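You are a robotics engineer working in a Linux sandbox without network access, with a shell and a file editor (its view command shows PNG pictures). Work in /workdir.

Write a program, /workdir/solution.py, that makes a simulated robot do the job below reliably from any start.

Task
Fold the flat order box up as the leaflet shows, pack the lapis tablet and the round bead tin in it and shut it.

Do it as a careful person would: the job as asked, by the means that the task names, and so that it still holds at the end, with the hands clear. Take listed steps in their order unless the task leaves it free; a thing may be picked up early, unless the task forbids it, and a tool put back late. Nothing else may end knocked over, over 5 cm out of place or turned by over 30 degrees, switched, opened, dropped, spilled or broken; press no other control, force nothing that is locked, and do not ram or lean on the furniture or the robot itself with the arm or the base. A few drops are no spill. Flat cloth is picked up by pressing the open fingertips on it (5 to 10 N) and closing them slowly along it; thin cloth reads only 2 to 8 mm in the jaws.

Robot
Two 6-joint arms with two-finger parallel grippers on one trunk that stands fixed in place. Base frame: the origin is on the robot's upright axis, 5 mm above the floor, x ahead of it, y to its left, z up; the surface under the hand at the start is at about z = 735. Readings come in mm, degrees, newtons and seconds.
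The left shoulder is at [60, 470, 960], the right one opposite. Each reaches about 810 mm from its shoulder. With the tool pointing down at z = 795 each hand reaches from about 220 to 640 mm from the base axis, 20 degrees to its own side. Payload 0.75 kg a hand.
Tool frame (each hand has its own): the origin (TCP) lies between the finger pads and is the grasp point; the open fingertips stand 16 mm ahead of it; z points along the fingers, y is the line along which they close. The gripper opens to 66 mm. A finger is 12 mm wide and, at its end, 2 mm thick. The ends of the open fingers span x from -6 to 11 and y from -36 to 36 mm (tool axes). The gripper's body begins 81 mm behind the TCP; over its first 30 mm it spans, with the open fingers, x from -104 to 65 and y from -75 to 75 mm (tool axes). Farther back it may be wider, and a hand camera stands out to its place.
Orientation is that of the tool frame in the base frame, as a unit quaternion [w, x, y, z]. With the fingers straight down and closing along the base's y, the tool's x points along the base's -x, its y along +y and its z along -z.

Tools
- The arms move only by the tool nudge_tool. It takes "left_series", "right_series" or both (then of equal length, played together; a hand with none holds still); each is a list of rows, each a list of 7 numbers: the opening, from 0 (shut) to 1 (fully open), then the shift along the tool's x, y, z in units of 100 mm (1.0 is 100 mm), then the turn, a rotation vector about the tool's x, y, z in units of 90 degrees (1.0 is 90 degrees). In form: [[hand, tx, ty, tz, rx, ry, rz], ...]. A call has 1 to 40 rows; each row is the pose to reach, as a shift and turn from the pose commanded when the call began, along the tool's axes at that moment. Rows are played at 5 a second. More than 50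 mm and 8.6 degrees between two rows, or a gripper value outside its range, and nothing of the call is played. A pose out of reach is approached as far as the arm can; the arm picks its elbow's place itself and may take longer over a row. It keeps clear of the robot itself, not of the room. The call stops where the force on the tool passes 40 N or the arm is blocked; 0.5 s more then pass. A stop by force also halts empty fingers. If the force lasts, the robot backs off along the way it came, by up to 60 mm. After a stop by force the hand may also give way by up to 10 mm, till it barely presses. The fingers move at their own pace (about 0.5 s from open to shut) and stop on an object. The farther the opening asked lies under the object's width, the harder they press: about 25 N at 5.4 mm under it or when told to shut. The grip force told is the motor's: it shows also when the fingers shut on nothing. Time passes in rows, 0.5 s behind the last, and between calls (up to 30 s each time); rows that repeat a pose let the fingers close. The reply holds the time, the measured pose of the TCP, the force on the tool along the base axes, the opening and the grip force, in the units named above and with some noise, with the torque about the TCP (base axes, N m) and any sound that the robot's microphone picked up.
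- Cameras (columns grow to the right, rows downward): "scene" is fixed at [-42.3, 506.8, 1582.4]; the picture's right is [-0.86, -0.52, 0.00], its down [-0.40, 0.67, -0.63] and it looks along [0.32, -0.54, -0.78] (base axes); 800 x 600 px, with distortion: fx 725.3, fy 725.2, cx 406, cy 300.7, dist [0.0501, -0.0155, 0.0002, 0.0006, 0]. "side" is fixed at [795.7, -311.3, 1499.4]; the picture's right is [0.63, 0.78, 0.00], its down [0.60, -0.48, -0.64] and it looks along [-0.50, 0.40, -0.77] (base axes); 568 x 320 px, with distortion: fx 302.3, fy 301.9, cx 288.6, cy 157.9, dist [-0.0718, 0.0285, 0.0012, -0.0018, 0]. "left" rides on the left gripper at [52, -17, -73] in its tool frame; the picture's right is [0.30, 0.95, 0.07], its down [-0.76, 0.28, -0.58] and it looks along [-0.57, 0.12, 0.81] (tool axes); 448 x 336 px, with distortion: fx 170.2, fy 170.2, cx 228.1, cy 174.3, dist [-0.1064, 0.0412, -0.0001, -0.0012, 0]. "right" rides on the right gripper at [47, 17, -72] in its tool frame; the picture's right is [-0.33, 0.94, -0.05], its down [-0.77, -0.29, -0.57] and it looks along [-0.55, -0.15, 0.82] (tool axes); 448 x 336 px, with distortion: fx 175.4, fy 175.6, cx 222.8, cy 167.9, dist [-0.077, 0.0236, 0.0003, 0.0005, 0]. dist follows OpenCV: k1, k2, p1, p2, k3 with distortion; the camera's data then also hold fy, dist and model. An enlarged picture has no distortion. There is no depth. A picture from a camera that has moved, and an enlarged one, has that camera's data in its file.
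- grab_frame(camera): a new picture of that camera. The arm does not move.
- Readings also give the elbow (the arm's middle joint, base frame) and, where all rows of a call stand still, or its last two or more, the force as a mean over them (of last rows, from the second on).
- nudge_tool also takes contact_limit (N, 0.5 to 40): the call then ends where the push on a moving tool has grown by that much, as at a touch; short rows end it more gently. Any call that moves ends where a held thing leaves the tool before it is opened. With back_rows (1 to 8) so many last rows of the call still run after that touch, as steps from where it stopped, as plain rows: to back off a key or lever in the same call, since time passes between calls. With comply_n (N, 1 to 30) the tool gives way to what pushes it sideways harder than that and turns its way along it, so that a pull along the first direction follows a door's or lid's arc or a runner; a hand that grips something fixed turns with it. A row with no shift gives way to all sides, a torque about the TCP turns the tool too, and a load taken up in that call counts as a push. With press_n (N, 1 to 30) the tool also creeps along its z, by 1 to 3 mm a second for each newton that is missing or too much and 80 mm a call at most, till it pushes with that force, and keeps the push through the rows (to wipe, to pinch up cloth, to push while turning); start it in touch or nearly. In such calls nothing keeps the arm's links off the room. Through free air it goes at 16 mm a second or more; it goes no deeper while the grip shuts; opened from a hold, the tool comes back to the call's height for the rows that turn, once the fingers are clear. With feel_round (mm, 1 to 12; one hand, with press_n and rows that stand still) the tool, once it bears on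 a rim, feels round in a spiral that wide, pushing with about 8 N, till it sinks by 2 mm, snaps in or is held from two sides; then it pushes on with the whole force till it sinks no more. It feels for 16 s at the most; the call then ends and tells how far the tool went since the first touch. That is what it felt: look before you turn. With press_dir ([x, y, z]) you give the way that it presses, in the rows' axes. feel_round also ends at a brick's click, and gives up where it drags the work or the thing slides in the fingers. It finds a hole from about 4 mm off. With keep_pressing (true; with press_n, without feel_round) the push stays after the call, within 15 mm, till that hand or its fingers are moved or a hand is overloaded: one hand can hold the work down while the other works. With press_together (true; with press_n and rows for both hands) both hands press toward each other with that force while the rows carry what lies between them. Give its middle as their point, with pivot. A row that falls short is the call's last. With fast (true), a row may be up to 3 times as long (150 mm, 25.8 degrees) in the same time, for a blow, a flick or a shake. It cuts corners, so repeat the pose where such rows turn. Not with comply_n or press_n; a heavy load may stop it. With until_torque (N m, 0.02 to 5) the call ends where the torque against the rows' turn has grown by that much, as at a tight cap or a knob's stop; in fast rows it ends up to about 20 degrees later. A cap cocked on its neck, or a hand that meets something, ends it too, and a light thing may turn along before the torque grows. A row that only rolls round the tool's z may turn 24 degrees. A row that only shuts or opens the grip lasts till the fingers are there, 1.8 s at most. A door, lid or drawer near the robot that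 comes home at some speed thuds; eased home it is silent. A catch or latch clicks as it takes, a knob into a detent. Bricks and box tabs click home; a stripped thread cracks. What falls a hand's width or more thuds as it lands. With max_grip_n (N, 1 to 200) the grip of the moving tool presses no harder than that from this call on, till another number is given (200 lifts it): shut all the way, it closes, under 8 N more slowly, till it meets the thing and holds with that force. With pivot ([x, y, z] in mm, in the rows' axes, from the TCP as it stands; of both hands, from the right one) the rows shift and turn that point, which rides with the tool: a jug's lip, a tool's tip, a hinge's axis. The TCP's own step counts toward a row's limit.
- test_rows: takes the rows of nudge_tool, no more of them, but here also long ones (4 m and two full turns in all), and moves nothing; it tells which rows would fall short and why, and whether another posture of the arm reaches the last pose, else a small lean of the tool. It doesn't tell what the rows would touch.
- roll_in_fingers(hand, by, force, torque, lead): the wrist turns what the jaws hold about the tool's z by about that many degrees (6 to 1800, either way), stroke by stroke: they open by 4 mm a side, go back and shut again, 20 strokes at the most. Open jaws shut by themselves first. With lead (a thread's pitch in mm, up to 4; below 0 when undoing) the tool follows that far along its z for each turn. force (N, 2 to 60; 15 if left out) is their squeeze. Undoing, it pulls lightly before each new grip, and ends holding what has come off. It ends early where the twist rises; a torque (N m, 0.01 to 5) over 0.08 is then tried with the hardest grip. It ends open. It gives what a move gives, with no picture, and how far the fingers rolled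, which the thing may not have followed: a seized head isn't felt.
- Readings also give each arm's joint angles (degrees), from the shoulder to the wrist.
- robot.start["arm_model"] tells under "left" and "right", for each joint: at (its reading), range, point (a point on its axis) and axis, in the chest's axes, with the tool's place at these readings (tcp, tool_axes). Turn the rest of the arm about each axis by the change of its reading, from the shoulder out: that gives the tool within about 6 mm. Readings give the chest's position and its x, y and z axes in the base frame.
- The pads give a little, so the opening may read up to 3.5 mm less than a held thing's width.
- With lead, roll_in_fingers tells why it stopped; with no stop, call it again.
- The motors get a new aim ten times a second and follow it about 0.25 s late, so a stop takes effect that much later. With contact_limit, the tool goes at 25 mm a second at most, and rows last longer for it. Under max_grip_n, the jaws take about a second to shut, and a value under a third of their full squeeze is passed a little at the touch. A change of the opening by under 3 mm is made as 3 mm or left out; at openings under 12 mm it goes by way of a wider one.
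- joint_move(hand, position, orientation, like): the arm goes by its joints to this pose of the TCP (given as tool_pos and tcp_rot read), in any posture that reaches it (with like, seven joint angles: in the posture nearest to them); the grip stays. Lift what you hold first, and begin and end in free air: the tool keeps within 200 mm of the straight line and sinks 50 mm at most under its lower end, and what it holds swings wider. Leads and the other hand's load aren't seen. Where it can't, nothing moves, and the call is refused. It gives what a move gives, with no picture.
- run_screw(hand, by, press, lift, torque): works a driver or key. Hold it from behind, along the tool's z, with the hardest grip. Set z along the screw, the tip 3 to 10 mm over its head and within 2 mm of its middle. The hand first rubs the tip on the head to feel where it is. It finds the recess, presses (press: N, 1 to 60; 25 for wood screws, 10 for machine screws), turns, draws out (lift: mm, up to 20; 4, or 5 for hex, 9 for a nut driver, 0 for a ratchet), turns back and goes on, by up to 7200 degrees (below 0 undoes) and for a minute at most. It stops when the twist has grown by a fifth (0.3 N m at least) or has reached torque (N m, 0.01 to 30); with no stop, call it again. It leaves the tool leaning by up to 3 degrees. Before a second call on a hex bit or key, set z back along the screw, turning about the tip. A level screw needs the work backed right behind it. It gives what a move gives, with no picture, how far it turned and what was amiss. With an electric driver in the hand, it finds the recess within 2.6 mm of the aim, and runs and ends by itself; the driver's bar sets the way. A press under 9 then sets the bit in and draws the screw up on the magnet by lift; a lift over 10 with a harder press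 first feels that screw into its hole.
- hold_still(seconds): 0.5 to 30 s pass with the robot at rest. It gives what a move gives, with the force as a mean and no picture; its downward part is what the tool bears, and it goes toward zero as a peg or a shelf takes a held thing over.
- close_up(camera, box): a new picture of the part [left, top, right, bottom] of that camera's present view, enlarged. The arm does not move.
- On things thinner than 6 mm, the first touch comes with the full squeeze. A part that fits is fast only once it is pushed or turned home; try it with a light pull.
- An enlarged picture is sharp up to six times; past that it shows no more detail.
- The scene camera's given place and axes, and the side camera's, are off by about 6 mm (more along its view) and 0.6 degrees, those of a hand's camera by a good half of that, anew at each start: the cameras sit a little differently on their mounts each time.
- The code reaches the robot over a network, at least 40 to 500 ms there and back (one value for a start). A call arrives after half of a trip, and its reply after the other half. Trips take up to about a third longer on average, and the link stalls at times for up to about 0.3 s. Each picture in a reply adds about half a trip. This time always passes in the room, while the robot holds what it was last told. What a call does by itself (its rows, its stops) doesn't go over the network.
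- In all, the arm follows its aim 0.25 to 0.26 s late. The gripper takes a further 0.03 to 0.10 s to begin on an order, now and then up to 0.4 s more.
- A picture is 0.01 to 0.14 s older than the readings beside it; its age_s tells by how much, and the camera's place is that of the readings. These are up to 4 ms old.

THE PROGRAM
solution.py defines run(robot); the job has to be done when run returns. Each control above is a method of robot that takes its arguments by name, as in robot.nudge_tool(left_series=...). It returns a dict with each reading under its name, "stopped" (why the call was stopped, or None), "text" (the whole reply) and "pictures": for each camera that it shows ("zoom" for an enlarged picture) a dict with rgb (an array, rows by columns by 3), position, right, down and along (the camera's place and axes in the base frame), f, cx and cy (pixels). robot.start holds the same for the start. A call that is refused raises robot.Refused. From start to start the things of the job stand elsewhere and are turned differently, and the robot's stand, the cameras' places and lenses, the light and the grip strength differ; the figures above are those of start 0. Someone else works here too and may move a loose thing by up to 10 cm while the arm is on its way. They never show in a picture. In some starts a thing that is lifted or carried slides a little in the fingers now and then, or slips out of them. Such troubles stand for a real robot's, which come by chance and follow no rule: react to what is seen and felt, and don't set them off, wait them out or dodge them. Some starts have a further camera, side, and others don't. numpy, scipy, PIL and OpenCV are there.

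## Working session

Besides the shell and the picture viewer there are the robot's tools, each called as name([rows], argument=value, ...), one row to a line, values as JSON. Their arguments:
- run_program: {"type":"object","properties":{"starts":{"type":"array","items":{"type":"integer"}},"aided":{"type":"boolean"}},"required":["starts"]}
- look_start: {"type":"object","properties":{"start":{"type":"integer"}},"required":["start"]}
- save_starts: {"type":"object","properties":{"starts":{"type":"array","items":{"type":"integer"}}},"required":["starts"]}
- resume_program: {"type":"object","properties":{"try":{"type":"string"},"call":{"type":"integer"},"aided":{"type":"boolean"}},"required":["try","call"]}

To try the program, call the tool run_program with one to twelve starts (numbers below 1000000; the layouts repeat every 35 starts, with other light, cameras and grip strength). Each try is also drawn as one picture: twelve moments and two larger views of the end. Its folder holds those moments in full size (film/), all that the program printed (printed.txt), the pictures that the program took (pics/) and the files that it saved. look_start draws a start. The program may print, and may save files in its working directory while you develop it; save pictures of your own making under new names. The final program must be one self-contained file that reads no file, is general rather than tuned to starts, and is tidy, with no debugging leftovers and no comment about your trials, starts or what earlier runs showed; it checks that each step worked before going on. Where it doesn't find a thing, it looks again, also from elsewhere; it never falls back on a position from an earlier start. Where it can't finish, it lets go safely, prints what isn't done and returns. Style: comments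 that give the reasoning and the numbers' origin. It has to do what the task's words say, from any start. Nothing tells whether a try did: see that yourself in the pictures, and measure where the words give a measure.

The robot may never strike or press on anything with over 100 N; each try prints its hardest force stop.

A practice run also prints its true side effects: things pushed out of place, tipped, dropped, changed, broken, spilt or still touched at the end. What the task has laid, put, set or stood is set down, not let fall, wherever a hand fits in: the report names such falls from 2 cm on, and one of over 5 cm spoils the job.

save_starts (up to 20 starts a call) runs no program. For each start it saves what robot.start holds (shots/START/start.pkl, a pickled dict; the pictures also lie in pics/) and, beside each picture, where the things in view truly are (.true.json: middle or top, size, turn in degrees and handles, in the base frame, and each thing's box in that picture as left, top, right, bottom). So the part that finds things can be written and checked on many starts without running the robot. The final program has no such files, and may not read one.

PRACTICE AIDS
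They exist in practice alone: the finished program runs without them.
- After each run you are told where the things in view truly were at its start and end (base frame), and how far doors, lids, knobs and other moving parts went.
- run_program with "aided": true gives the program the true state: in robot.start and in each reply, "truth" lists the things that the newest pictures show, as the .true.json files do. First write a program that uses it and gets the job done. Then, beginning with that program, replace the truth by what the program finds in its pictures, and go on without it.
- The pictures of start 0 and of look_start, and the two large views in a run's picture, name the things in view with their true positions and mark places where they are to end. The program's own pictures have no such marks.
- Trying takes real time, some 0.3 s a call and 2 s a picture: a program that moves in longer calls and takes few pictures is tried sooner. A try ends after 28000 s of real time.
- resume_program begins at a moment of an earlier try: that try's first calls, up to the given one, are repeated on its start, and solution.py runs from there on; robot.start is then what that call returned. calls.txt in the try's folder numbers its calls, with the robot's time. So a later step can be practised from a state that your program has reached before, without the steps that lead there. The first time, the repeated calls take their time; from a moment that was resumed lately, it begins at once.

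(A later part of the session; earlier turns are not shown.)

```bash
cd /workdir && sed -E 's/ w[0-9]+ F\[[^]]*\]//g' runs/067*/out.txt | cut -c1-130 | head -50; cut -c1-170 tmp/pl.txt
```

```text
 718 Rs89 Ls89 Rf90 Lf90 Rb94 Lb93 F90 T80 I99 Bk13 Rw48 Lw52 Fl86 [-1 0 0] |l[0 75 50] e[-1 2 -3]
 730 [-2 -1 0] |r[-54 -207 55] e[-1 0 1]
 733 [-2 3 0] |r[-53 -201 146] e[0 -1 -1]
 736 Lid5 [-2 15 0] |r[-53 -139 198] e[0 -2 0]
 739 Bk85 Lid8 [-2 -1 0] |r[-53 -34 209] e[0 -1 1]
 742 Lid20 [-2 2 0] |r[-105 -41 139] e[0 -2 2]
 745 Lid42 [-2 2 0] |r[-103 -11 117] e[3 -2 1]
 748 [-2 2 0] |l[24 96 70] e[2 -2 1]
 751 Bk91 [-2 -1 0] |l[123 11 99] e[1 -1 -1]
 754 Bk83 Lid31 [-2 -1 0] |l[123 -18 132] e[1 -1 0] |r[-106 -38 139] e[0 2 1]
 757 Bk91 [-2 -1 0] |l[91 -19 133] e[-5 -4 2] |r[-81 -22 135] e[6 -4 3]
 760 Lid36 Lw61 [-20 1 1] |l[83 -22 134] e[-9 -6 4] |r[-42 -24 136] e[10 -6 5]
 763 Rb122 Lb123 Lid60 Rw26 Lw25 [-23 14 1] |l[91 -3 88] e[-5 -9 9] |r[-34 -0 95] e[14 -6 13]
 766 Rb94 Lb93 Lid47 Rw36 Lw40 [-50 29 4] |l[174 -22 83] e[0 -1 0] |r[-59 -21 107] e[0 1 3]
lid: the box is not to be seen
787 Lid FAILED: Bk48 Lid29 e3
 796 [-1 2 -1] |l[82 1 24] e[-1 2 0]
 814 [0 -1 0] |l[-3 79 48] e[-4 5 -5]
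 824 [-1 1 0] |r[-52 -208 54] e[1 2 0]
 827 [-1 1 0] |r[-51 -198 149] e[3 0 3]
 830 [-1 1 0] |r[-54 -125 202] e[-1 0 4]
 833 Bk66 Lid34 [-1 1 0] |r[-54 -36 208] e[0 0 -1]
 836 Bk76 Lid41 [-1 1 0] |r[-106 -37 138] e[0 2 0]
 839 Bk87 Lid47 [-1 1 0] |r[-104 -7 118] e[2 1 2]
 842 [-1 0 -1] |l[17 101 69] e[-3 1 0]
 845 [-1 0 -1] |l[121 13 100] e[0 1 -1]
 848 Bk75 Lid40 [-1 0 -1] |l[123 -16 132] e[1 1 0] |r[-106 -42 140] e[-1 -1 1]
 851 Bk78 Rw70 Lw74 [1 -1 -3] |l[89 -10 130] e[-4 0 -1] |r[-87 -23 134] e[2 1 2]
 854 Rw102 Lw123 [6 0 -5] |l[63 -8 130] e[-5 0 0] |r[-75 -22 134] e[1 1 3]
 857 Rs92 Rb117 Bk80 Lid59 Rw113 Lw114 Fl96 [4 0 -5] |l[63 27 81] e[-4 0 2] |r[-66 8 93] e[10 -7 11]
 860 Rb94 Bk85 Rw90 Lw86 Fl87 [-6 2 -4] |l[131 25 83] e[1 0 0] |r[-101 -5 105] e[0 1 2]
 871 [-2 -1 0] |l[20 103 68] e[-1 2 -1]
 874 Bk91 Lid64 [-1 0 0] |r[-98 19 70] e[1 -1 2]
 877 Fl104 [-1 0 0] |l[22 66 56] e[1 1 0]
 880 Lid78 Fl119 [-1 3 -2] |r[-98 17 50] e[2 0 7]
 883 Fl94 [0 3 -1] |l[16 98 68] e[-2 1 -1]
 886 Lid93 Fl87 [0 3 -1] |r[-102 14 26] e[-2 -1 -2]
 889 [0 3 -1] |r[-101 15 83] e[-1 3 4]
896 Lid: to[399 119]14 m88/89,88/86 e3
end 1174 s cpu 17
0: R tab3 tin1 9s fs(316,20,-21)m10 ns(385,50,0)m11 fbe(385,10,0)m18 ffe(370,10,10)m14 fw(355,10,0)m20 fw(390,112,-10)m12 nw(390,112,0)m14 packing(357,132,18)m8 lid(372,1
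  File "/workdir/pl.py", line 48, in one
    for w in j.todo: cur[0]=w.name; j.finish(w)
                                    ~~~~~~~~^^^
  File "<string>", line 2033, in finish
  File "<string>", line 1528, in check
  File "/workdir/pl.py", line 25, in meas
    def meas(f,*a): b.arms.clicks=b.box.angles['far front ear']>0; return [b.box.angles[n] for n in f]
                                                                           ~~~~~~~~~~~~^^^
TypeError: unhashable type: 'dict'

1: R tab1 tin0 12s fs(406,-118,-18)m13 ns(415,10,0)m13 fw(415,10,0)m12 fw(405,112,0)m20 packing(372,132,18)m20 rake9 Traceback (most recent call last):
  File "/workdir/pl.py", line 48, in one
    for w in j.todo: cur[0]=w.name; j.finish(w)
                                    ~~~~~~~~^^^
  File "<string>", line 2033, in finish
  File "<string>", line 1528, in check
  File "/workdir/pl.py", line 25, in meas
    def meas(f,*a): b.arms.clicks=b.box.angles['far front ear']>0; return [b.box.angles[n] for n in f]
                                                                           ~~~~~~~~~~~~^^^
TypeError: unhashable type: 'dict'

2: R tab1 tin1 5s fs(394,-46,2)m11 ns(415,10,0)m13 fw(405,112,0)m20 packing(372,132,18)m20 Traceback (most recent call last):
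  File "/workdir/pl.py", line 48, in one
    for w in j.todo: cur[0]=w.name; j.finish(w)
                                    ~~~~~~~~^^^
  File "<string>", line 2033, in finish
  File "<string>", line 1528, in check
  File "/workdir/pl.py", line 25, in meas
    def meas(f,*a): b.arms.clicks=b.box.angles['far front ear']>0; return [b.box.angles[n] for n in f]
                                                                           ~~~~~~~~~~~~^^^
TypeError: unhashable type: 'dict'

3: R tab4 tin3 11s fs(393,-121,-34)m10 ns(415,10,0)m15 fw(405,112,0)m20 packing(372,132,18)m20 Traceback (most recent call last):
  File "/workdir/pl.py", line 48, in one
    for w in j.todo: cur[0]=w.name; j.finish(w)
                                    ~~~~~~~~^^^
  File "<string>", line 2033, in finish
  File "<string>", line 1528, in check
  File "/workdir/pl.py", line 25, in meas
    def meas(f,*a): b.arms.clicks=b.box.angles['far front ear']>0; return [b.box.angles[n] for n in f]
                                                                           ~~~~~~~~~~~~^^^
TypeError: unhashable type: 'dict'

4: tab1 tin1 4s ns(415,10,0)m14 fw(405,112,0)m20 packing(372,132,18)m20 Traceback (most recent call last):
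  File "/workdir/pl.py", line 48, in one
    for w in j.todo: cur[0]=w.name; j.finish(w)
                                    ~~~~~~~~^^^
  File "<string>", line 2033, in finish
  File "<string>", line 1528, in check
  File "/workdir/pl.py", line 25, in meas
    def meas(f,*a): b.arms.clicks=b.box.angles['far front ear']>0; return [b.box.angles[n] for n in f]
                                                                           ~~~~~~~~~~~~^^^
TypeError: unhashable type: 'dict'

5: R tab4 tin4 15s fs(336,-149,1)m11 ns(415,10,0)m14 fw(405,112,0)m20 packing(372,132,18)m20 Traceback (most recent call last):
  File "/workdir/pl.py", line 48, in one
    for w in j.todo: cur[0]=w.name; j.finish(w)
                                    ~~~~~~~~^^^
  File "<string>", line 2033, in finish
  File "<string>", line 1528, in check
  File "/workdir/pl.py", line 25, in meas
    def meas(f,*a): b.arms.clicks=b.box.angles['far front ear']>0; return [b.box.angles[n] for n in f]
                                                                           ~~~~~~~~~~~~^^^
TypeError: unhashable type: 'dict'

6: tab2 tin0 10s fs(402,-122,-19)m11 ns(430,10,0)m14 fw(415,10,0)m11 fw(405,112,0)m19 nw(420,112,0)m13 packing(387,132,18)m20 Traceback (most recent call last):
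  File "/workdir/pl.py", line 48, in one
    for w in j.todo: cur[0]=w.name; j.finish(w)
                                    ~~~~~~~~^^^
  File "<string>", line 2033, in finish
  File "<string>", line 1528, in check
  File "/workdir/pl.py", line 25, in meas
    def meas(f,*a): b.arms.clicks=b.box.angles['far front ear']>0; return [b.box.angles[n] for n in f]
                                                                           ~~~~~~~~~~~~^^^
TypeError: unhashable type: 'dict'

7: R tab1 tin0 5s ns(415,10,0)m13 fw(415,10,0)m11 fw(405,112,0)m19 packing(372,132,18)m20 Traceback (most recent call last):
  File "/workdir/pl.py", line 48, in one
    for w in j.todo: cur[0]=w.name; j.finish(w)
                                    ~~~~~~~~^^^
  File "<string>", line 2033, in finish
  File "<string>", line 1528, in check
  File "/workdir/pl.py", line 25, in meas
    def meas(f,*a): b.arms.clicks=b.box.angles['far front ear']>0; return [b.box.angles[n] for n in f]
                                                                           ~~~~~~~~~~~~^^^
TypeError: unhashable type: 'dict'

8: R tab1 tin0 26s fs(290,4,-4)m12 ns(400,10,-30)m10 nbe(415,10,-30)m15 fbe(370,10,-20)m12 fw(355,50,-10)m14 fw(375,112,-20)m15 nw(375,152,0)m13 packing(357,152,8)m5 lid(
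  File "/workdir/pl.py", line 48, in one
    for w in j.todo: cur[0]=w.name; j.finish(w)
                                    ~~~~~~~~^^^
  File "<string>", line 2033, in finish
  File "<string>", line 1528, in check
  File "/workdir/pl.py", line 25, in meas
    def meas(f,*a): b.arms.clicks=b.box.angles['far front ear']>0; return [b.box.angles[n] for n in f]
                                                                           ~~~~~~~~~~~~^^^
TypeError: unhashable type: 'dict'

9: tab17 none 5s fs(327,-29,15)m15 ns(415,10,0)m15 fw(405,112,0)m20 packing(372,132,18)m20 Traceback (most recent call last):
  File "/workdir/pl.py", line 48, in one
    for w in j.todo: cur[0]=w.name; j.finish(w)
                                    ~~~~~~~~^^^
  File "<string>", line 2033, in finish
  File "<string>", line 1528, in check
  File "/workdir/pl.py", line 25, in meas
    def meas(f,*a): b.arms.clicks=b.box.angles['far front ear']>0; return [b.box.angles[n] for n in f]
                                                                           ~~~~~~~~~~~~^^^
TypeError: unhashable type: 'dict'

10: tab2 tin1 5s ns(415,10,0)m13 fw(405,112,0)m20 packing(372,132,18)m20 Traceback (most recent call last):
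  File "/workdir/pl.py", line 48, in one
    for w in j.todo: cur[0]=w.name; j.finish(w)
                                    ~~~~~~~~^^^
  File "<string>", line 2033, in finish
  File "<string>", line 1528, in check
  File "/workdir/pl.py", line 25, in meas
    def meas(f,*a): b.arms.clicks=b.box.angles['far front ear']>0; return [b.box.angles[n] for n in f]
                                                                           ~~~~~~~~~~~~^^^
TypeError: unhashable type: 'dict'

11: R tab4 tin3 7s fs(441,-106,-7)m10 ns(415,10,0)m13 fw(405,112,0)m20 packing(372,132,18)m20 rake8 rake9 Traceback (most recent call last):
  File "/workdir/pl.py", line 48, in one
    for w in j.todo: cur[0]=w.name; j.finish(w)
                                    ~~~~~~~~^^^
  File "<string>", line 2033, in finish
  File "<string>", line 1528, in check
  File "/workdir/pl.py", line 25, in meas
    def meas(f,*a): b.arms.clicks=b.box.angles['far front ear']>0; return [b.box.angles[n] for n in f]
                                                                           ~~~~~~~~~~~~^^^
TypeError: unhashable type: 'dict'

12: tab1 tin3 5s ns(415,10,0)m14 fw(405,112,0)m20 packing(372,132,18)m20 Traceback (most recent call last):
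  File "/workdir/pl.py", line 48, in one
    for w in j.todo: cur[0]=w.name; j.finish(w)
                                    ~~~~~~~~^^^
  File "<string>", line 2033, in finish
  File "<string>", line 1528, in check
  File "/workdir/pl.py", line 25, in meas
    def meas(f,*a): b.arms.clicks=b.box.angles['far front ear']>0; return [b.box.angles[n] for n in f]
                                                                           ~~~~~~~~~~~~^^^
TypeError: unhashable type: 'dict'

13: R tab1 tin3 6s ns(415,10,0)m13 fw(400,10,0)m16 fw(390,112,0)m11 packing(372,132,18)m20 Traceback (most recent call last):
  File "/workdir/pl.py", line 48, in one
    for w in j.todo: cur[0]=w.name; j.finish(w)
                                    ~~~~~~~~^^^
  File "<string>", line 2033, in finish
  File "<string>", line 1528, in check
  File "/workdir/pl.py", line 25, in meas
    def meas(f,*a): b.arms.clicks=b.box.angles['far front ear']>0; return [b.box.angles[n] for n in f]
                                                                           ~~~~~~~~~~~~^^^
TypeError: unhashable type: 'dict'

14: R tab1 tin2 6s fs(383,-135,21)m11 ns(430,10,10)m12 fbe(415,10,0)m20 fw(405,112,0)m20 nw(405,112,10)m18 packing(372,132,18)m18 Traceback (most recent call last):
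  File "/workdir/pl.py", line 48, in one
    for w in j.todo: cur[0]=w.name; j.finish(w)
                                    ~~~~~~~~^^^
  File "<string>", line 2033, in finish
  File "<string>", line 1528, in check
  File "/workdir/pl.py", line 25, in meas
    def meas(f,*a): b.arms.clicks=b.box.angles['far front ear']>0; return [b.box.angles[n] for n in f]
                                                                           ~~~~~~~~~~~~^^^
TypeError: unhashable type: 'dict'

15: tab1 tin2 8s fs(381,-136,16)m11 ns(415,10,0)m14 fw(405,112,0)m20 packing(372,132,18)m20 Traceback (most recent call last):
  File "/workdir/pl.py", line 48, in one
    for w in j.todo: cur[0]=w.name; j.finish(w)
                                    ~~~~~~~~^^^
  File "<string>", line 2033, in finish
  File "<string>", line 1528, in check
  File "/workdir/pl.py", line 25, in meas
    def meas(f,*a): b.arms.clicks=b.box.angles['far front ear']>0; return [b.box.angles[n] for n in f]
                                                                           ~~~~~~~~~~~~^^^
TypeError: unhashable type: 'dict'

16: tab2 tin2 5s ns(415,10,0)m12 fw(405,112,0)m20 nw(420,112,0)m13 packing(372,132,18)m20 Traceback (most recent call last):
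  File "/workdir/pl.py", line 48, in one
    for w in j.todo: cur[0]=w.name; j.finish(w)
                                    ~~~~~~~~^^^
  File "<string>", line 2033, in finish
  File "<string>", line 1528, in check
  File "/workdir/pl.py", line 25, in meas
    def meas(f,*a): b.arms.clicks=b.box.angles['far front ear']>0; return [b.box.angles[n] for n in f]
                                                                           ~~~~~~~~~~~~^^^
TypeError: unhashable type: 'dict'

17: R tab2 tin1 8s fs(311,-165,29)m10 ns(415,10,0)m14 fw(405,112,0)m20 packing(372,132,18)m20 Traceback (most recent call last):
  File "/workdir/pl.py", line 48, in one
    for w in j.todo: cur[0]=w.name; j.finish(w)
                                    ~~~~~~~~^^^
  File "<string>", line 2033, in finish
  File "<string>", line 1528, in check
  File "/workdir/pl.py", line 25, in meas
    def meas(f,*a): b.arms.clicks=b.box.angles['far front ear']>0; return [b.box.angles[n] for n in f]
                                                                           ~~~~~~~~~~~~^^^
TypeError: unhashable type: 'dict'

18: tab1 tin1 5s ns(415,10,0)m14 fw(405,112,0)m20 packing(372,132,18)m20 Traceback (most recent call last):
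  File "/workdir/pl.py", line 48, in one
    for w in j.todo: cur[0]=w.name; j.finish(w)
                                    ~~~~~~~~^^^
  File "<string>", line 2033, in finish
  File "<string>", line 1528, in check
  File "/workdir/pl.py", line 25, in meas
    def meas(f,*a): b.arms.clicks=b.box.angles['far front ear']>0; return [b.box.angles[n] for n in f]
                                                                           ~~~~~~~~~~~~^^^
TypeError: unhashable type: 'dict'

19: R tab2 tin5 6s fs(375,-126,3)m10 ns(415,10,0)m13 fw(415,10,0)m10 fw(405,112,0)m18 packing(372,132,18)m20 Traceback (most recent call last):
  File "/workdir/pl.py", line 48, in one
    for w in j.todo: cur[0]=w.name; j.finish(w)
                                    ~~~~~~~~^^^
  File "<string>", line 2033, in finish
  File "<string>", line 1528, in check
  File "/workdir/pl.py", line 25, in meas
    def meas(f,*a): b.arms.clicks=b.box.angles['far front ear']>0; return [b.box.angles[n] for n in f]
                                                                           ~~~~~~~~~~~~^^^
TypeError: unhashable type: 'dict'
```

```bash
cd /workdir && wc src/*.py
```

```text
   144    507   4072 src/10_geometry.py
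    35    256   1733 src/15_hand.py
   248   1650  12716 src/20_arm.py
   128    687   5422 src/30_box.py
   348   2386  17953 src/35_vision.py
   114    616   5640 src/37_eyes.py
   116    758   5779 src/40_room.py
   371   2149  18789 src/50_bench.py
   411   2432  20676 src/60_work.py
   142    785   7007 src/70_job.py
    41    213   3187 src/dev.py
    97    520   7463 src/dev2.py
    25    157   1231 src/devhand.py
  2220  13116 111668 total
```

```bash
cd /workdir && grep -n "^class \|^def " src/60_work.py && sed -n '/^class Work/,/^class Fold/p' src/60_work.py
```

```text
4:class Work:
28:class Fold(Work):
89:class Ear(Work):
132:class Front(Work):
220:def hold_down(bench, arm, pinch):
227:def slip_under(bench, arm, way, pinch, height):
240:def behind(x, a, r, lean=45, grip=OPEN):
245:def rising(x, length):
250:class Back(Work):
290:class Shut(Work):
383:class Pack(Work):
class Work:
    """One step of the job. `home` is where the box best stands for it (x, y, turn), by the arms'
    reach; `result` the creases it changes, which may fall `short` by so many degrees; `footing`
    the points that need the table under them."""

    result, short, footing = {}, 8, []

    def __init__(self, bench):
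        self.bench, self.left, self.right = bench, bench.left, bench.right
        self.arm, self.tries = self.right, 0

    def scenes(self, box):
        raise NotImplementedError

    def do(self):
        raise NotImplementedError

    def check(self, *arms):
        """Look, also with these arms' cameras, whether the step is done."""
        self.bench.look(*arms, shapes=any_of({self.name: range(0, 111, 10)}))
        angle, = self.bench.measure(any_of({self.name: np.arange(-3, 120, 1.5)}), *arms)
        return angle > self.result[self.name] - self.short


class Fold(Work):
```

```bash
cd /workdir && sed -n '/^class Shut/,/^class Pack/p' src/60_work.py
```

```text
class Shut(Work):
    """Close the lid. Nothing latches it: it stays down by the wings, which spring out against the
    sides. So both hands squeeze them in well before they reach the sides' edges, at 38 degrees."""

    name, home = "lid", (372, 132, 18)

    def scenes(self, box):
        def on_lid(a, x, depth, along=97):
            return [x, BACK_Y + along * sin(a) + depth * cos(a), WALL + CARD / 2 + along * cos(a) - depth * sin(a)]

        def astride(a, wing, out=0, along=97):
            """One fingertip on the lid, the other on the near wing's face, 31 mm from its crease."""
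            x, depth = WING_X + 31 * cos(wing) + 1.5 * sin(wing), 31 * sin(wing) - 1.5 * cos(wing)
            axes = about([0, sin(a), cos(a)], -np.degrees(np.arcsin((depth + 2) / OPEN)))
            return at(on_lid(a, -x - out, depth, along), axes @ slanted(self.right, max(20, 45 - a)), OPEN, 1)

        def on_wing(a, x):
            return at(on_lid(a, x, np.interp(x, (85, 105), (35, 30))), about([0, 1, -1], 28) @ slanted(self.left, 45), 0)

        def before(x, y, z, lean=35, push=0):
            return at([x, y, z], slanted(self.left, lean), 0, 0, -push * Z)

        around = [before(20, 100, 70, 40), before(118, 90, 80, 45)]
        return [{self.right: [dict(hover=[behind(-55, 2, 205)], under=[behind(-55, 2, 178)], lift=rising(-55, 191),
                                   lean=[astride(3, 0, 24, 112), astride(20, 15), astride(42, 15)],
                                   ready=[astride(18, 15)], squeeze=[astride(18, wing) for wing in (50, 70, 85, 102)],
                                   enter=[astride(a, 102) for a in (36, 53)], free=[astride(53, 97, 15), astride(53, 10)],
                                   poise=[astride(66, 45)], tuck=[astride(a, 45) for a in (76, 81)],
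                                   press=[astride(90, 45)._replace(push=-6 * Z)], back=[astride(a, 45) for a in (80, 60)])]},
                {self.left: [dict(hover=[before(0, 73, 63)], press=[before(0, 73, 54), before(0, 73, 54, push=25)],
                                  change=[before(0, 73, 54), *around, on_wing(42, 120)],
                                  ready=[on_wing(18, 120)], squeeze=[on_wing(18, x) for x in (107, 94, 84, 73)],
                                  enter=[on_wing(a, 73) for a in (36, 53)], free=[on_wing(53, 92), on_wing(53, 125)],
                                  away=around[::-1], horn=[before(20, 74, 64), before(20, 64, 57)],
                                  back=[before(20, 80, 64), around[0]])]}]

    def squeeze(self, push, guide):
        """Bring the lid down to where the sides hold the wings; says whether both went in."""
        bench, left, right = self.bench, self.left, self.right

        def both(stroke, *forces):
            bench.together({arm: [step._replace(push=-arm.side * force * X) for step, force in zip(way[stroke][-len(forces):], forces)]
                            for arm, way in ((left, guide), (right, push))}, 35)

        force = 10
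        both("ready", 0)
        both("squeeze", 2, 5, 8, force)
        for _ in range(3):
            wide = bench.box.frame[:3, 0] @ (left.tip - left.goal - right.tip + right.goal)[:3, 3]
            if wide > 3:
                force = min(force + wide / 2, 20)
                both("squeeze", force)
        both("enter", force, force)
        both("free", 0, 0)
        bench.expect({"back wall": 87, "lid": 56, "near wing": 88, "far wing": 88})
        wings = any_of({"near wing": (40, 88), "far wing": (40, 88)})
        bench.look(left, right, shapes=wings)
        return bench.measure(wings, left, right) == [88, 88]

    def do(self):
        bench, left, right = self.bench, self.left, self.right
        (push,), (guide,) = map(bench.ways, self.scenes(bench.box))
        if bench.box.angles["lid"] < 45:
            bench.pin(left, guide)
            bench.approach(right, *push["hover"])
            bench.expect({"back wall": 55, "lid": 30})
            for stroke, speed in (("under", 40), ("lift", 90), ("lean", 85)):
                bench.go(right, push[stroke], speed)
            bench.go(left, guide["change"], 100)
            if not any(self.squeeze(push, guide) for _ in range(2)):
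                raise Trouble("the wings do not go in")
            bench.go(left, guide["away"], 90)
        else:
            bench.approach(right, push["back"][-1])
            bench.approach(left, guide["away"][-1])
        bench.go(right, push["poise"], 40)
        bench.go(left, guide["horn"])
        bench.go(right, push["tuck"], 40)
        bench.go(left, guide["back"])
        bench.go(right, push["press"], 30, 25)
        bench.go(right, push["back"])
        bench.expect({"back wall": 90, "lid": 90, "flap": 90})
        bench.park(right)

    def check(self, *arms):
        sprung = any_of({"back wall": range(10, 85, 9), "lid": range(0, 40, 9), "near wing": [48], "far wing": [52]})
        caught = any_of({"back wall": [89], "lid": range(48, 91, 3), "near wing": [88], "far wing": [88]})
        self.bench.overlook()
        self.bench.look(self.left, self.right, shapes=sprung + caught)
        back, lid = (self.bench.box.angles[name] for name in ("back wall", "lid"))
        return back > 83 and back + lid > 174


class Pack(Work):
```

```bash
cd /workdir && cat src/10_geometry.py src/15_hand.py src/30_box.py
```

```text
import re
from collections import namedtuple
from contextlib import suppress
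from functools import lru_cache
from itertools import product

import cv2
import numpy as np
from numpy.linalg import inv, norm
from scipy.optimize import least_squares
from scipy.spatial.distance import cdist
from scipy.spatial.transform import Rotation


class Trouble(Exception):
    """A step could not be brought off."""


# ---------------------------------------------------------------- geometry

X, Y, Z = np.eye(3)


def unit(v):
    v = np.asarray(v, float)
    return v / norm(v)


def sin(deg):
    return np.sin(np.radians(deg))


def cos(deg):
    return np.cos(np.radians(deg))


def rx(a):
    return np.array([[1, 0, 0], [0, cos(a), -sin(a)], [0, sin(a), cos(a)]])


def ry(a):
    return np.array([[cos(a), 0, sin(a)], [0, 1, 0], [-sin(a), 0, cos(a)]])


def rz(a):
    return np.array([[cos(a), -sin(a), 0], [sin(a), cos(a), 0], [0, 0, 1]])


def about(axis, deg):
    return Rotation.from_rotvec(unit(axis) * deg, degrees=True).as_matrix()


def heading(v):
    return np.degrees(np.arctan2(v[1], v[0]))


def wrap(deg):
    return (deg + 180) % 360 - 180


def pose(place=(0, 0, 0), axes=np.eye(3)):
    T = np.eye(4)
    T[:3, :3], T[:3, 3] = axes, place
    return T


def apply(T, points):
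    return np.asarray(points, float) @ T[:3, :3].T + T[:3, 3]


def small(v):
    """The pose of a shift (mm) and a rotation vector (degrees)."""
    return pose(v[:3], cv2.Rodrigues(np.radians(np.asarray(v[3:6], float)))[0])


def between(A, B):
    """The shift and turn that lead from pose A to pose B, in A's axes."""
    D = inv(A) @ B
    return np.r_[D[:3, 3], Rotation.from_matrix(D[:3, :3]).as_rotvec(degrees=True)]


def aim(along, closing):
    """Tool axes with the fingers pointing `along`, closing as nearly along `closing` as can be."""
    z = unit(along)
    y = unit(closing - z * np.dot(z, closing))
    return np.column_stack([np.cross(y, z), y, z])


def raised(T, by):
    return pose(Z * by) @ T


def robust_fit(misses, doubt, values, rounds=4, trust=1.0):
    """Least squares in which a miss beyond 1 counts less and less, and each value is expected
    within its `doubt` of zero. Gives the values and their covariance."""
    for _ in range(rounds):
        now = misses(values)
        slopes = np.array([misses(values + step) - now for step in np.diag(doubt) / 1000]) * 1000
        weighted = trust * slopes / (1 + now ** 2)
        covariance = inv(weighted @ slopes.T + np.eye(len(doubt)))
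        values = values - doubt * (covariance @ (weighted @ now + values / doubt))
    return values, covariance * np.outer(doubt, doubt)


def paint(size, polygons):
    mask = np.zeros(size[::-1], np.uint8)
    for polygon in polygons:
        cv2.fillPoly(mask, [np.round(polygon * 16).astype(np.int32)], 1, shift=4)
    return mask


def lookup(mask, pixels):
    at = np.clip(np.round(pixels).astype(int), 0, np.array(mask.shape[1::-1]) - 1)
    return mask[at[..., 1], at[..., 0]]


class Grid:
    """A part of the table as seen from above, in square cells."""

    def __init__(self, low, high, cell):
        self.low, self.cell = np.asarray(low, float)[:2], cell
        self.xy = np.stack(np.meshgrid(*[np.arange(low[i], high[i] + cell / 2, cell) for i in (0, 1)]), -1)

    def at(self, height):
        return np.dstack([self.xy, np.full(self.xy.shape[:2], height)])

    def index(self, points):
        return (np.asarray(points)[..., :2] - self.low) / self.cell

    def paint(self, polygons):
        return paint(self.xy.shape[1::-1], map(self.index, polygons)) > 0

    def hull(self, points):
        return self.paint([cv2.convexHull(np.float32(points[:, :2]))[:, 0]])

    def distance(self, mask):
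        """How far each cell lies outside the mask, in mm; inside it, below zero."""
        outside, inside = (cv2.distanceTransform(np.uint8(m), cv2.DIST_L2, 5).clip(0, 999) for m in (~mask, mask))
        return (outside - inside + mask - .5) * self.cell


TABLE = Grid((0, -800), (900, 700), 5)      # all that the arms can reach


# ---------------------------------------------------------------- the hands

# A finger is a wedge, 9.7 by 2 mm at its tip. Per mm back from there, its half width, its
# thickness and the gap at its inner face grow by this much, and its middle drifts by this much
# along the tool's x (measured in pictures of it).
FINGER_WIDENS, FINGER_THICKENS, FINGER_GAP, FINGER_DRIFT = .275, .34, .09, -.075


def on_finger(side, opening, across, through, back):
    """A finger's point, `across` its width (-1 to 1) and `through` its thickness (0 to 1)."""
    grown = np.minimum(back, 65)
    y = opening / 2 + FINGER_GAP * grown + through * (2 + FINGER_THICKENS * grown)
    return np.stack([across * (4.85 + FINGER_WIDENS * grown) + FINGER_DRIFT * grown, side * y, -back], -1)


def balls(xs, ys, zs, radius):
    return [(x, y, z, radius) for x in xs for y in ys for z in zs]


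# The rest of a hand as balls that cover it, from the fingertips (measured in pictures of it).
HAND_BODY = np.array(balls((-29, -4, 21), range(-69, 70, 23), [-96], 12)     # the fingers' rail
                     + balls((-22, -4), (-15, 15), [-124], 26)               # motor
                     + balls([-4], [0], (-165, -205), 34)                    # wrist
                     + balls((-97, -70), (-11, 11), [-131], 25)              # housing on the back
                     + balls((30, 50), (-17, 17), [-100], 15))               # camera


@lru_cache(None)
def hand_balls(opening):
    """The whole hand as balls; the first eight are the fingers."""
    back = np.array([8, 22, 42, 64])
    return np.vstack([np.column_stack([on_finger(side, opening, 0, .5, back), 4 + FINGER_WIDENS * back])
                      for side in (1, -1)] + [HAND_BODY])


# ---------------------------------------------------------------- the box

# The blank as it lies flat, in mm from the middle of its floor, measured in pictures of it:
# y runs to the front wall, x to the far side, z up from the table.
CARD = 3.0
SIDE_X, EAR_Y, FRONT_Y, BACK_Y, WING_X = 81.5, 73.3, 76.5, -76.7, 77.0      # creases
WALL = 48.0
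LID_Y, FLAP_Y = BACK_Y - WALL, -267.9
FRONT_END, BACK_END = 177.5, -307.0
EAR_IN, EAR_OUT = 84.5, 127.3
SIDES = {-1: "near", 1: "far"}

# `out` points from the crease at `hinge` out over the panel.
Panel = namedtuple("Panel", "parent hinge out outline")


def mirrored(*half):
    return np.array(half + tuple((-x, y) for x, y in half[::-1]), np.float32)


def make_panels():
    panels = {
        "floor": Panel(None, BACK_Y * Y, Y, mirrored((SIDE_X, BACK_Y), (SIDE_X, FRONT_Y))),
        "front wall": Panel("floor", FRONT_Y * Y, Y, mirrored((82.6, FRONT_Y), (82.6, 124.6))),
        "wall top": Panel("front wall", 124.6 * Y, Y, mirrored((78.3, 124.6), (78.3, 131.4))),
        "inner wall": Panel("wall top", 131.4 * Y, Y, mirrored(
            (78.3, 131.4), (75.5, FRONT_END), (62, FRONT_END), (60, 180.5), (29, 180.5), (27, FRONT_END))),
        "back wall": Panel("floor", BACK_Y * Y, -Y, mirrored((81.3, LID_Y), (81.3, BACK_Y))),
        "lid": Panel("back wall", LID_Y * Y, -Y, mirrored((77.3, FLAP_Y), (77.3, LID_Y))),
        "flap": Panel("lid", FLAP_Y * Y, -Y, mirrored((60.5, BACK_END), (72, FLAP_Y)))}
    for k, name in SIDES.items():
        def shape(*corners):
            return (np.array(corners) * [k, 1])[::k].astype(np.float32)

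        panels[name + " side"] = Panel("floor", k * SIDE_X * X, k * X, shape(
            (SIDE_X, -EAR_Y), (129.3, -EAR_Y), (129.3, EAR_Y), (SIDE_X, EAR_Y)))
        panels[name + " front ear"] = Panel(name + " side", EAR_Y * Y, Y, shape(
            (EAR_IN, EAR_Y), (EAR_OUT, EAR_Y), (EAR_OUT, 113.6), (117.3, 133), (EAR_IN, 133)))
        panels[name + " back ear"] = Panel(name + " side", -EAR_Y * Y, -Y, shape(
            (EAR_IN, -127.6), (117.5, -127.6), (EAR_OUT, -108), (EAR_OUT, -EAR_Y), (EAR_IN, -EAR_Y)))
        panels[name + " wing"] = Panel("lid", k * WING_X * X, k * X, shape(
            (WING_X, -260), (117, -245), (117, -174), (109, -158), (101, -146), (93, -137), (85, -132),
            (WING_X, -131)))
    return panels


PANELS = make_panels()


def rim(outline, step=4):
    """Points along an anticlockwise outline, clear of its corners, and its outward normals there."""
    points, normals = [], []
    for a, b in zip(outline, np.roll(outline, -1, 0)):
        length, along = norm(b - a), unit(b - a)
        for t in np.linspace(2.5, length - 2.5, int((length - 3) / step)):
            points.append([*a + along * t, CARD / 2])
            normals.append([along[1], -along[0], 0])
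    return np.array(points), np.array(normals)


RIMS = {name: rim(panel.outline) for name, panel in PANELS.items()}


def slab(name):
    """The corners of a panel's two faces."""
    outline = PANELS[name].outline
    return [np.column_stack([outline, np.full(len(outline), z)]) for z in (0, CARD)]


def creased(name, angle):
    """How a fold of `angle` degrees moves a panel against its parent."""
    panel = PANELS[name]
    hinge = panel.hinge + CARD / 2 * Z
    turn = rx(angle * panel.out[1]) if panel.out[1] else ry(-angle * panel.out[0])
    return pose(hinge - turn @ hinge, turn)


class Box:
    """Where the box stands and how far each crease is folded. The floor's angle is how far the
    tray is tipped up about its back crease."""

    def __init__(self, frame, angles=None):
        self.frame = frame
        self.angles = dict(angles or dict.fromkeys(PANELS, 0.0))

    def folded(self, changes):
        return Box(self.frame, {**self.angles, **changes})

    def put(self, frame):
        return Box(frame, self.angles)

    def places(self):
        """For each panel, the pose that takes its flat coordinates into the base frame."""
        places = {None: self.frame}
        for name, panel in PANELS.items():
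            places[name] = places[panel.parent] @ creased(name, self.angles[name])
        del places[None]
        return places

    def faces(self):
        return [apply(T, face) for name, T in self.places().items() for face in slab(name)]

    def edges(self):
        return np.vstack([apply(T, RIMS[name][0][::3]) for name, T in self.places().items()])

    def middles(self):
        """Points on the panels, half way in from their edges."""
        return np.vstack([apply(T, (RIMS[name][0][::3] + RIMS[name][0].mean(0)) / 2) for name, T in self.places().items()])

    def card(self):
        return np.vstack([self.edges(), self.middles()[::2]])

    def swept(self, frame):
        """Its edges all along the way to another place."""
        way = between(self.frame, frame)
        return np.vstack([self.put(self.frame @ small(way * part)).edges() for part in np.linspace(0, 1, 6)])

    def moving(self, shapes):
        """The corners that differ among these shapes, in all their places."""
        corners = np.array([np.vstack(self.folded(shape).faces()) for shape in shapes])
        return corners[:, np.ptp(corners, axis=0).max(1) > 1].reshape(-1, 3)


def any_of(choices):
    """The shapes, each a {crease: angle}, that can be chosen from {crease: angles}."""
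    return [dict(zip(choices, angles)) for angles in product(*choices.values())]
```

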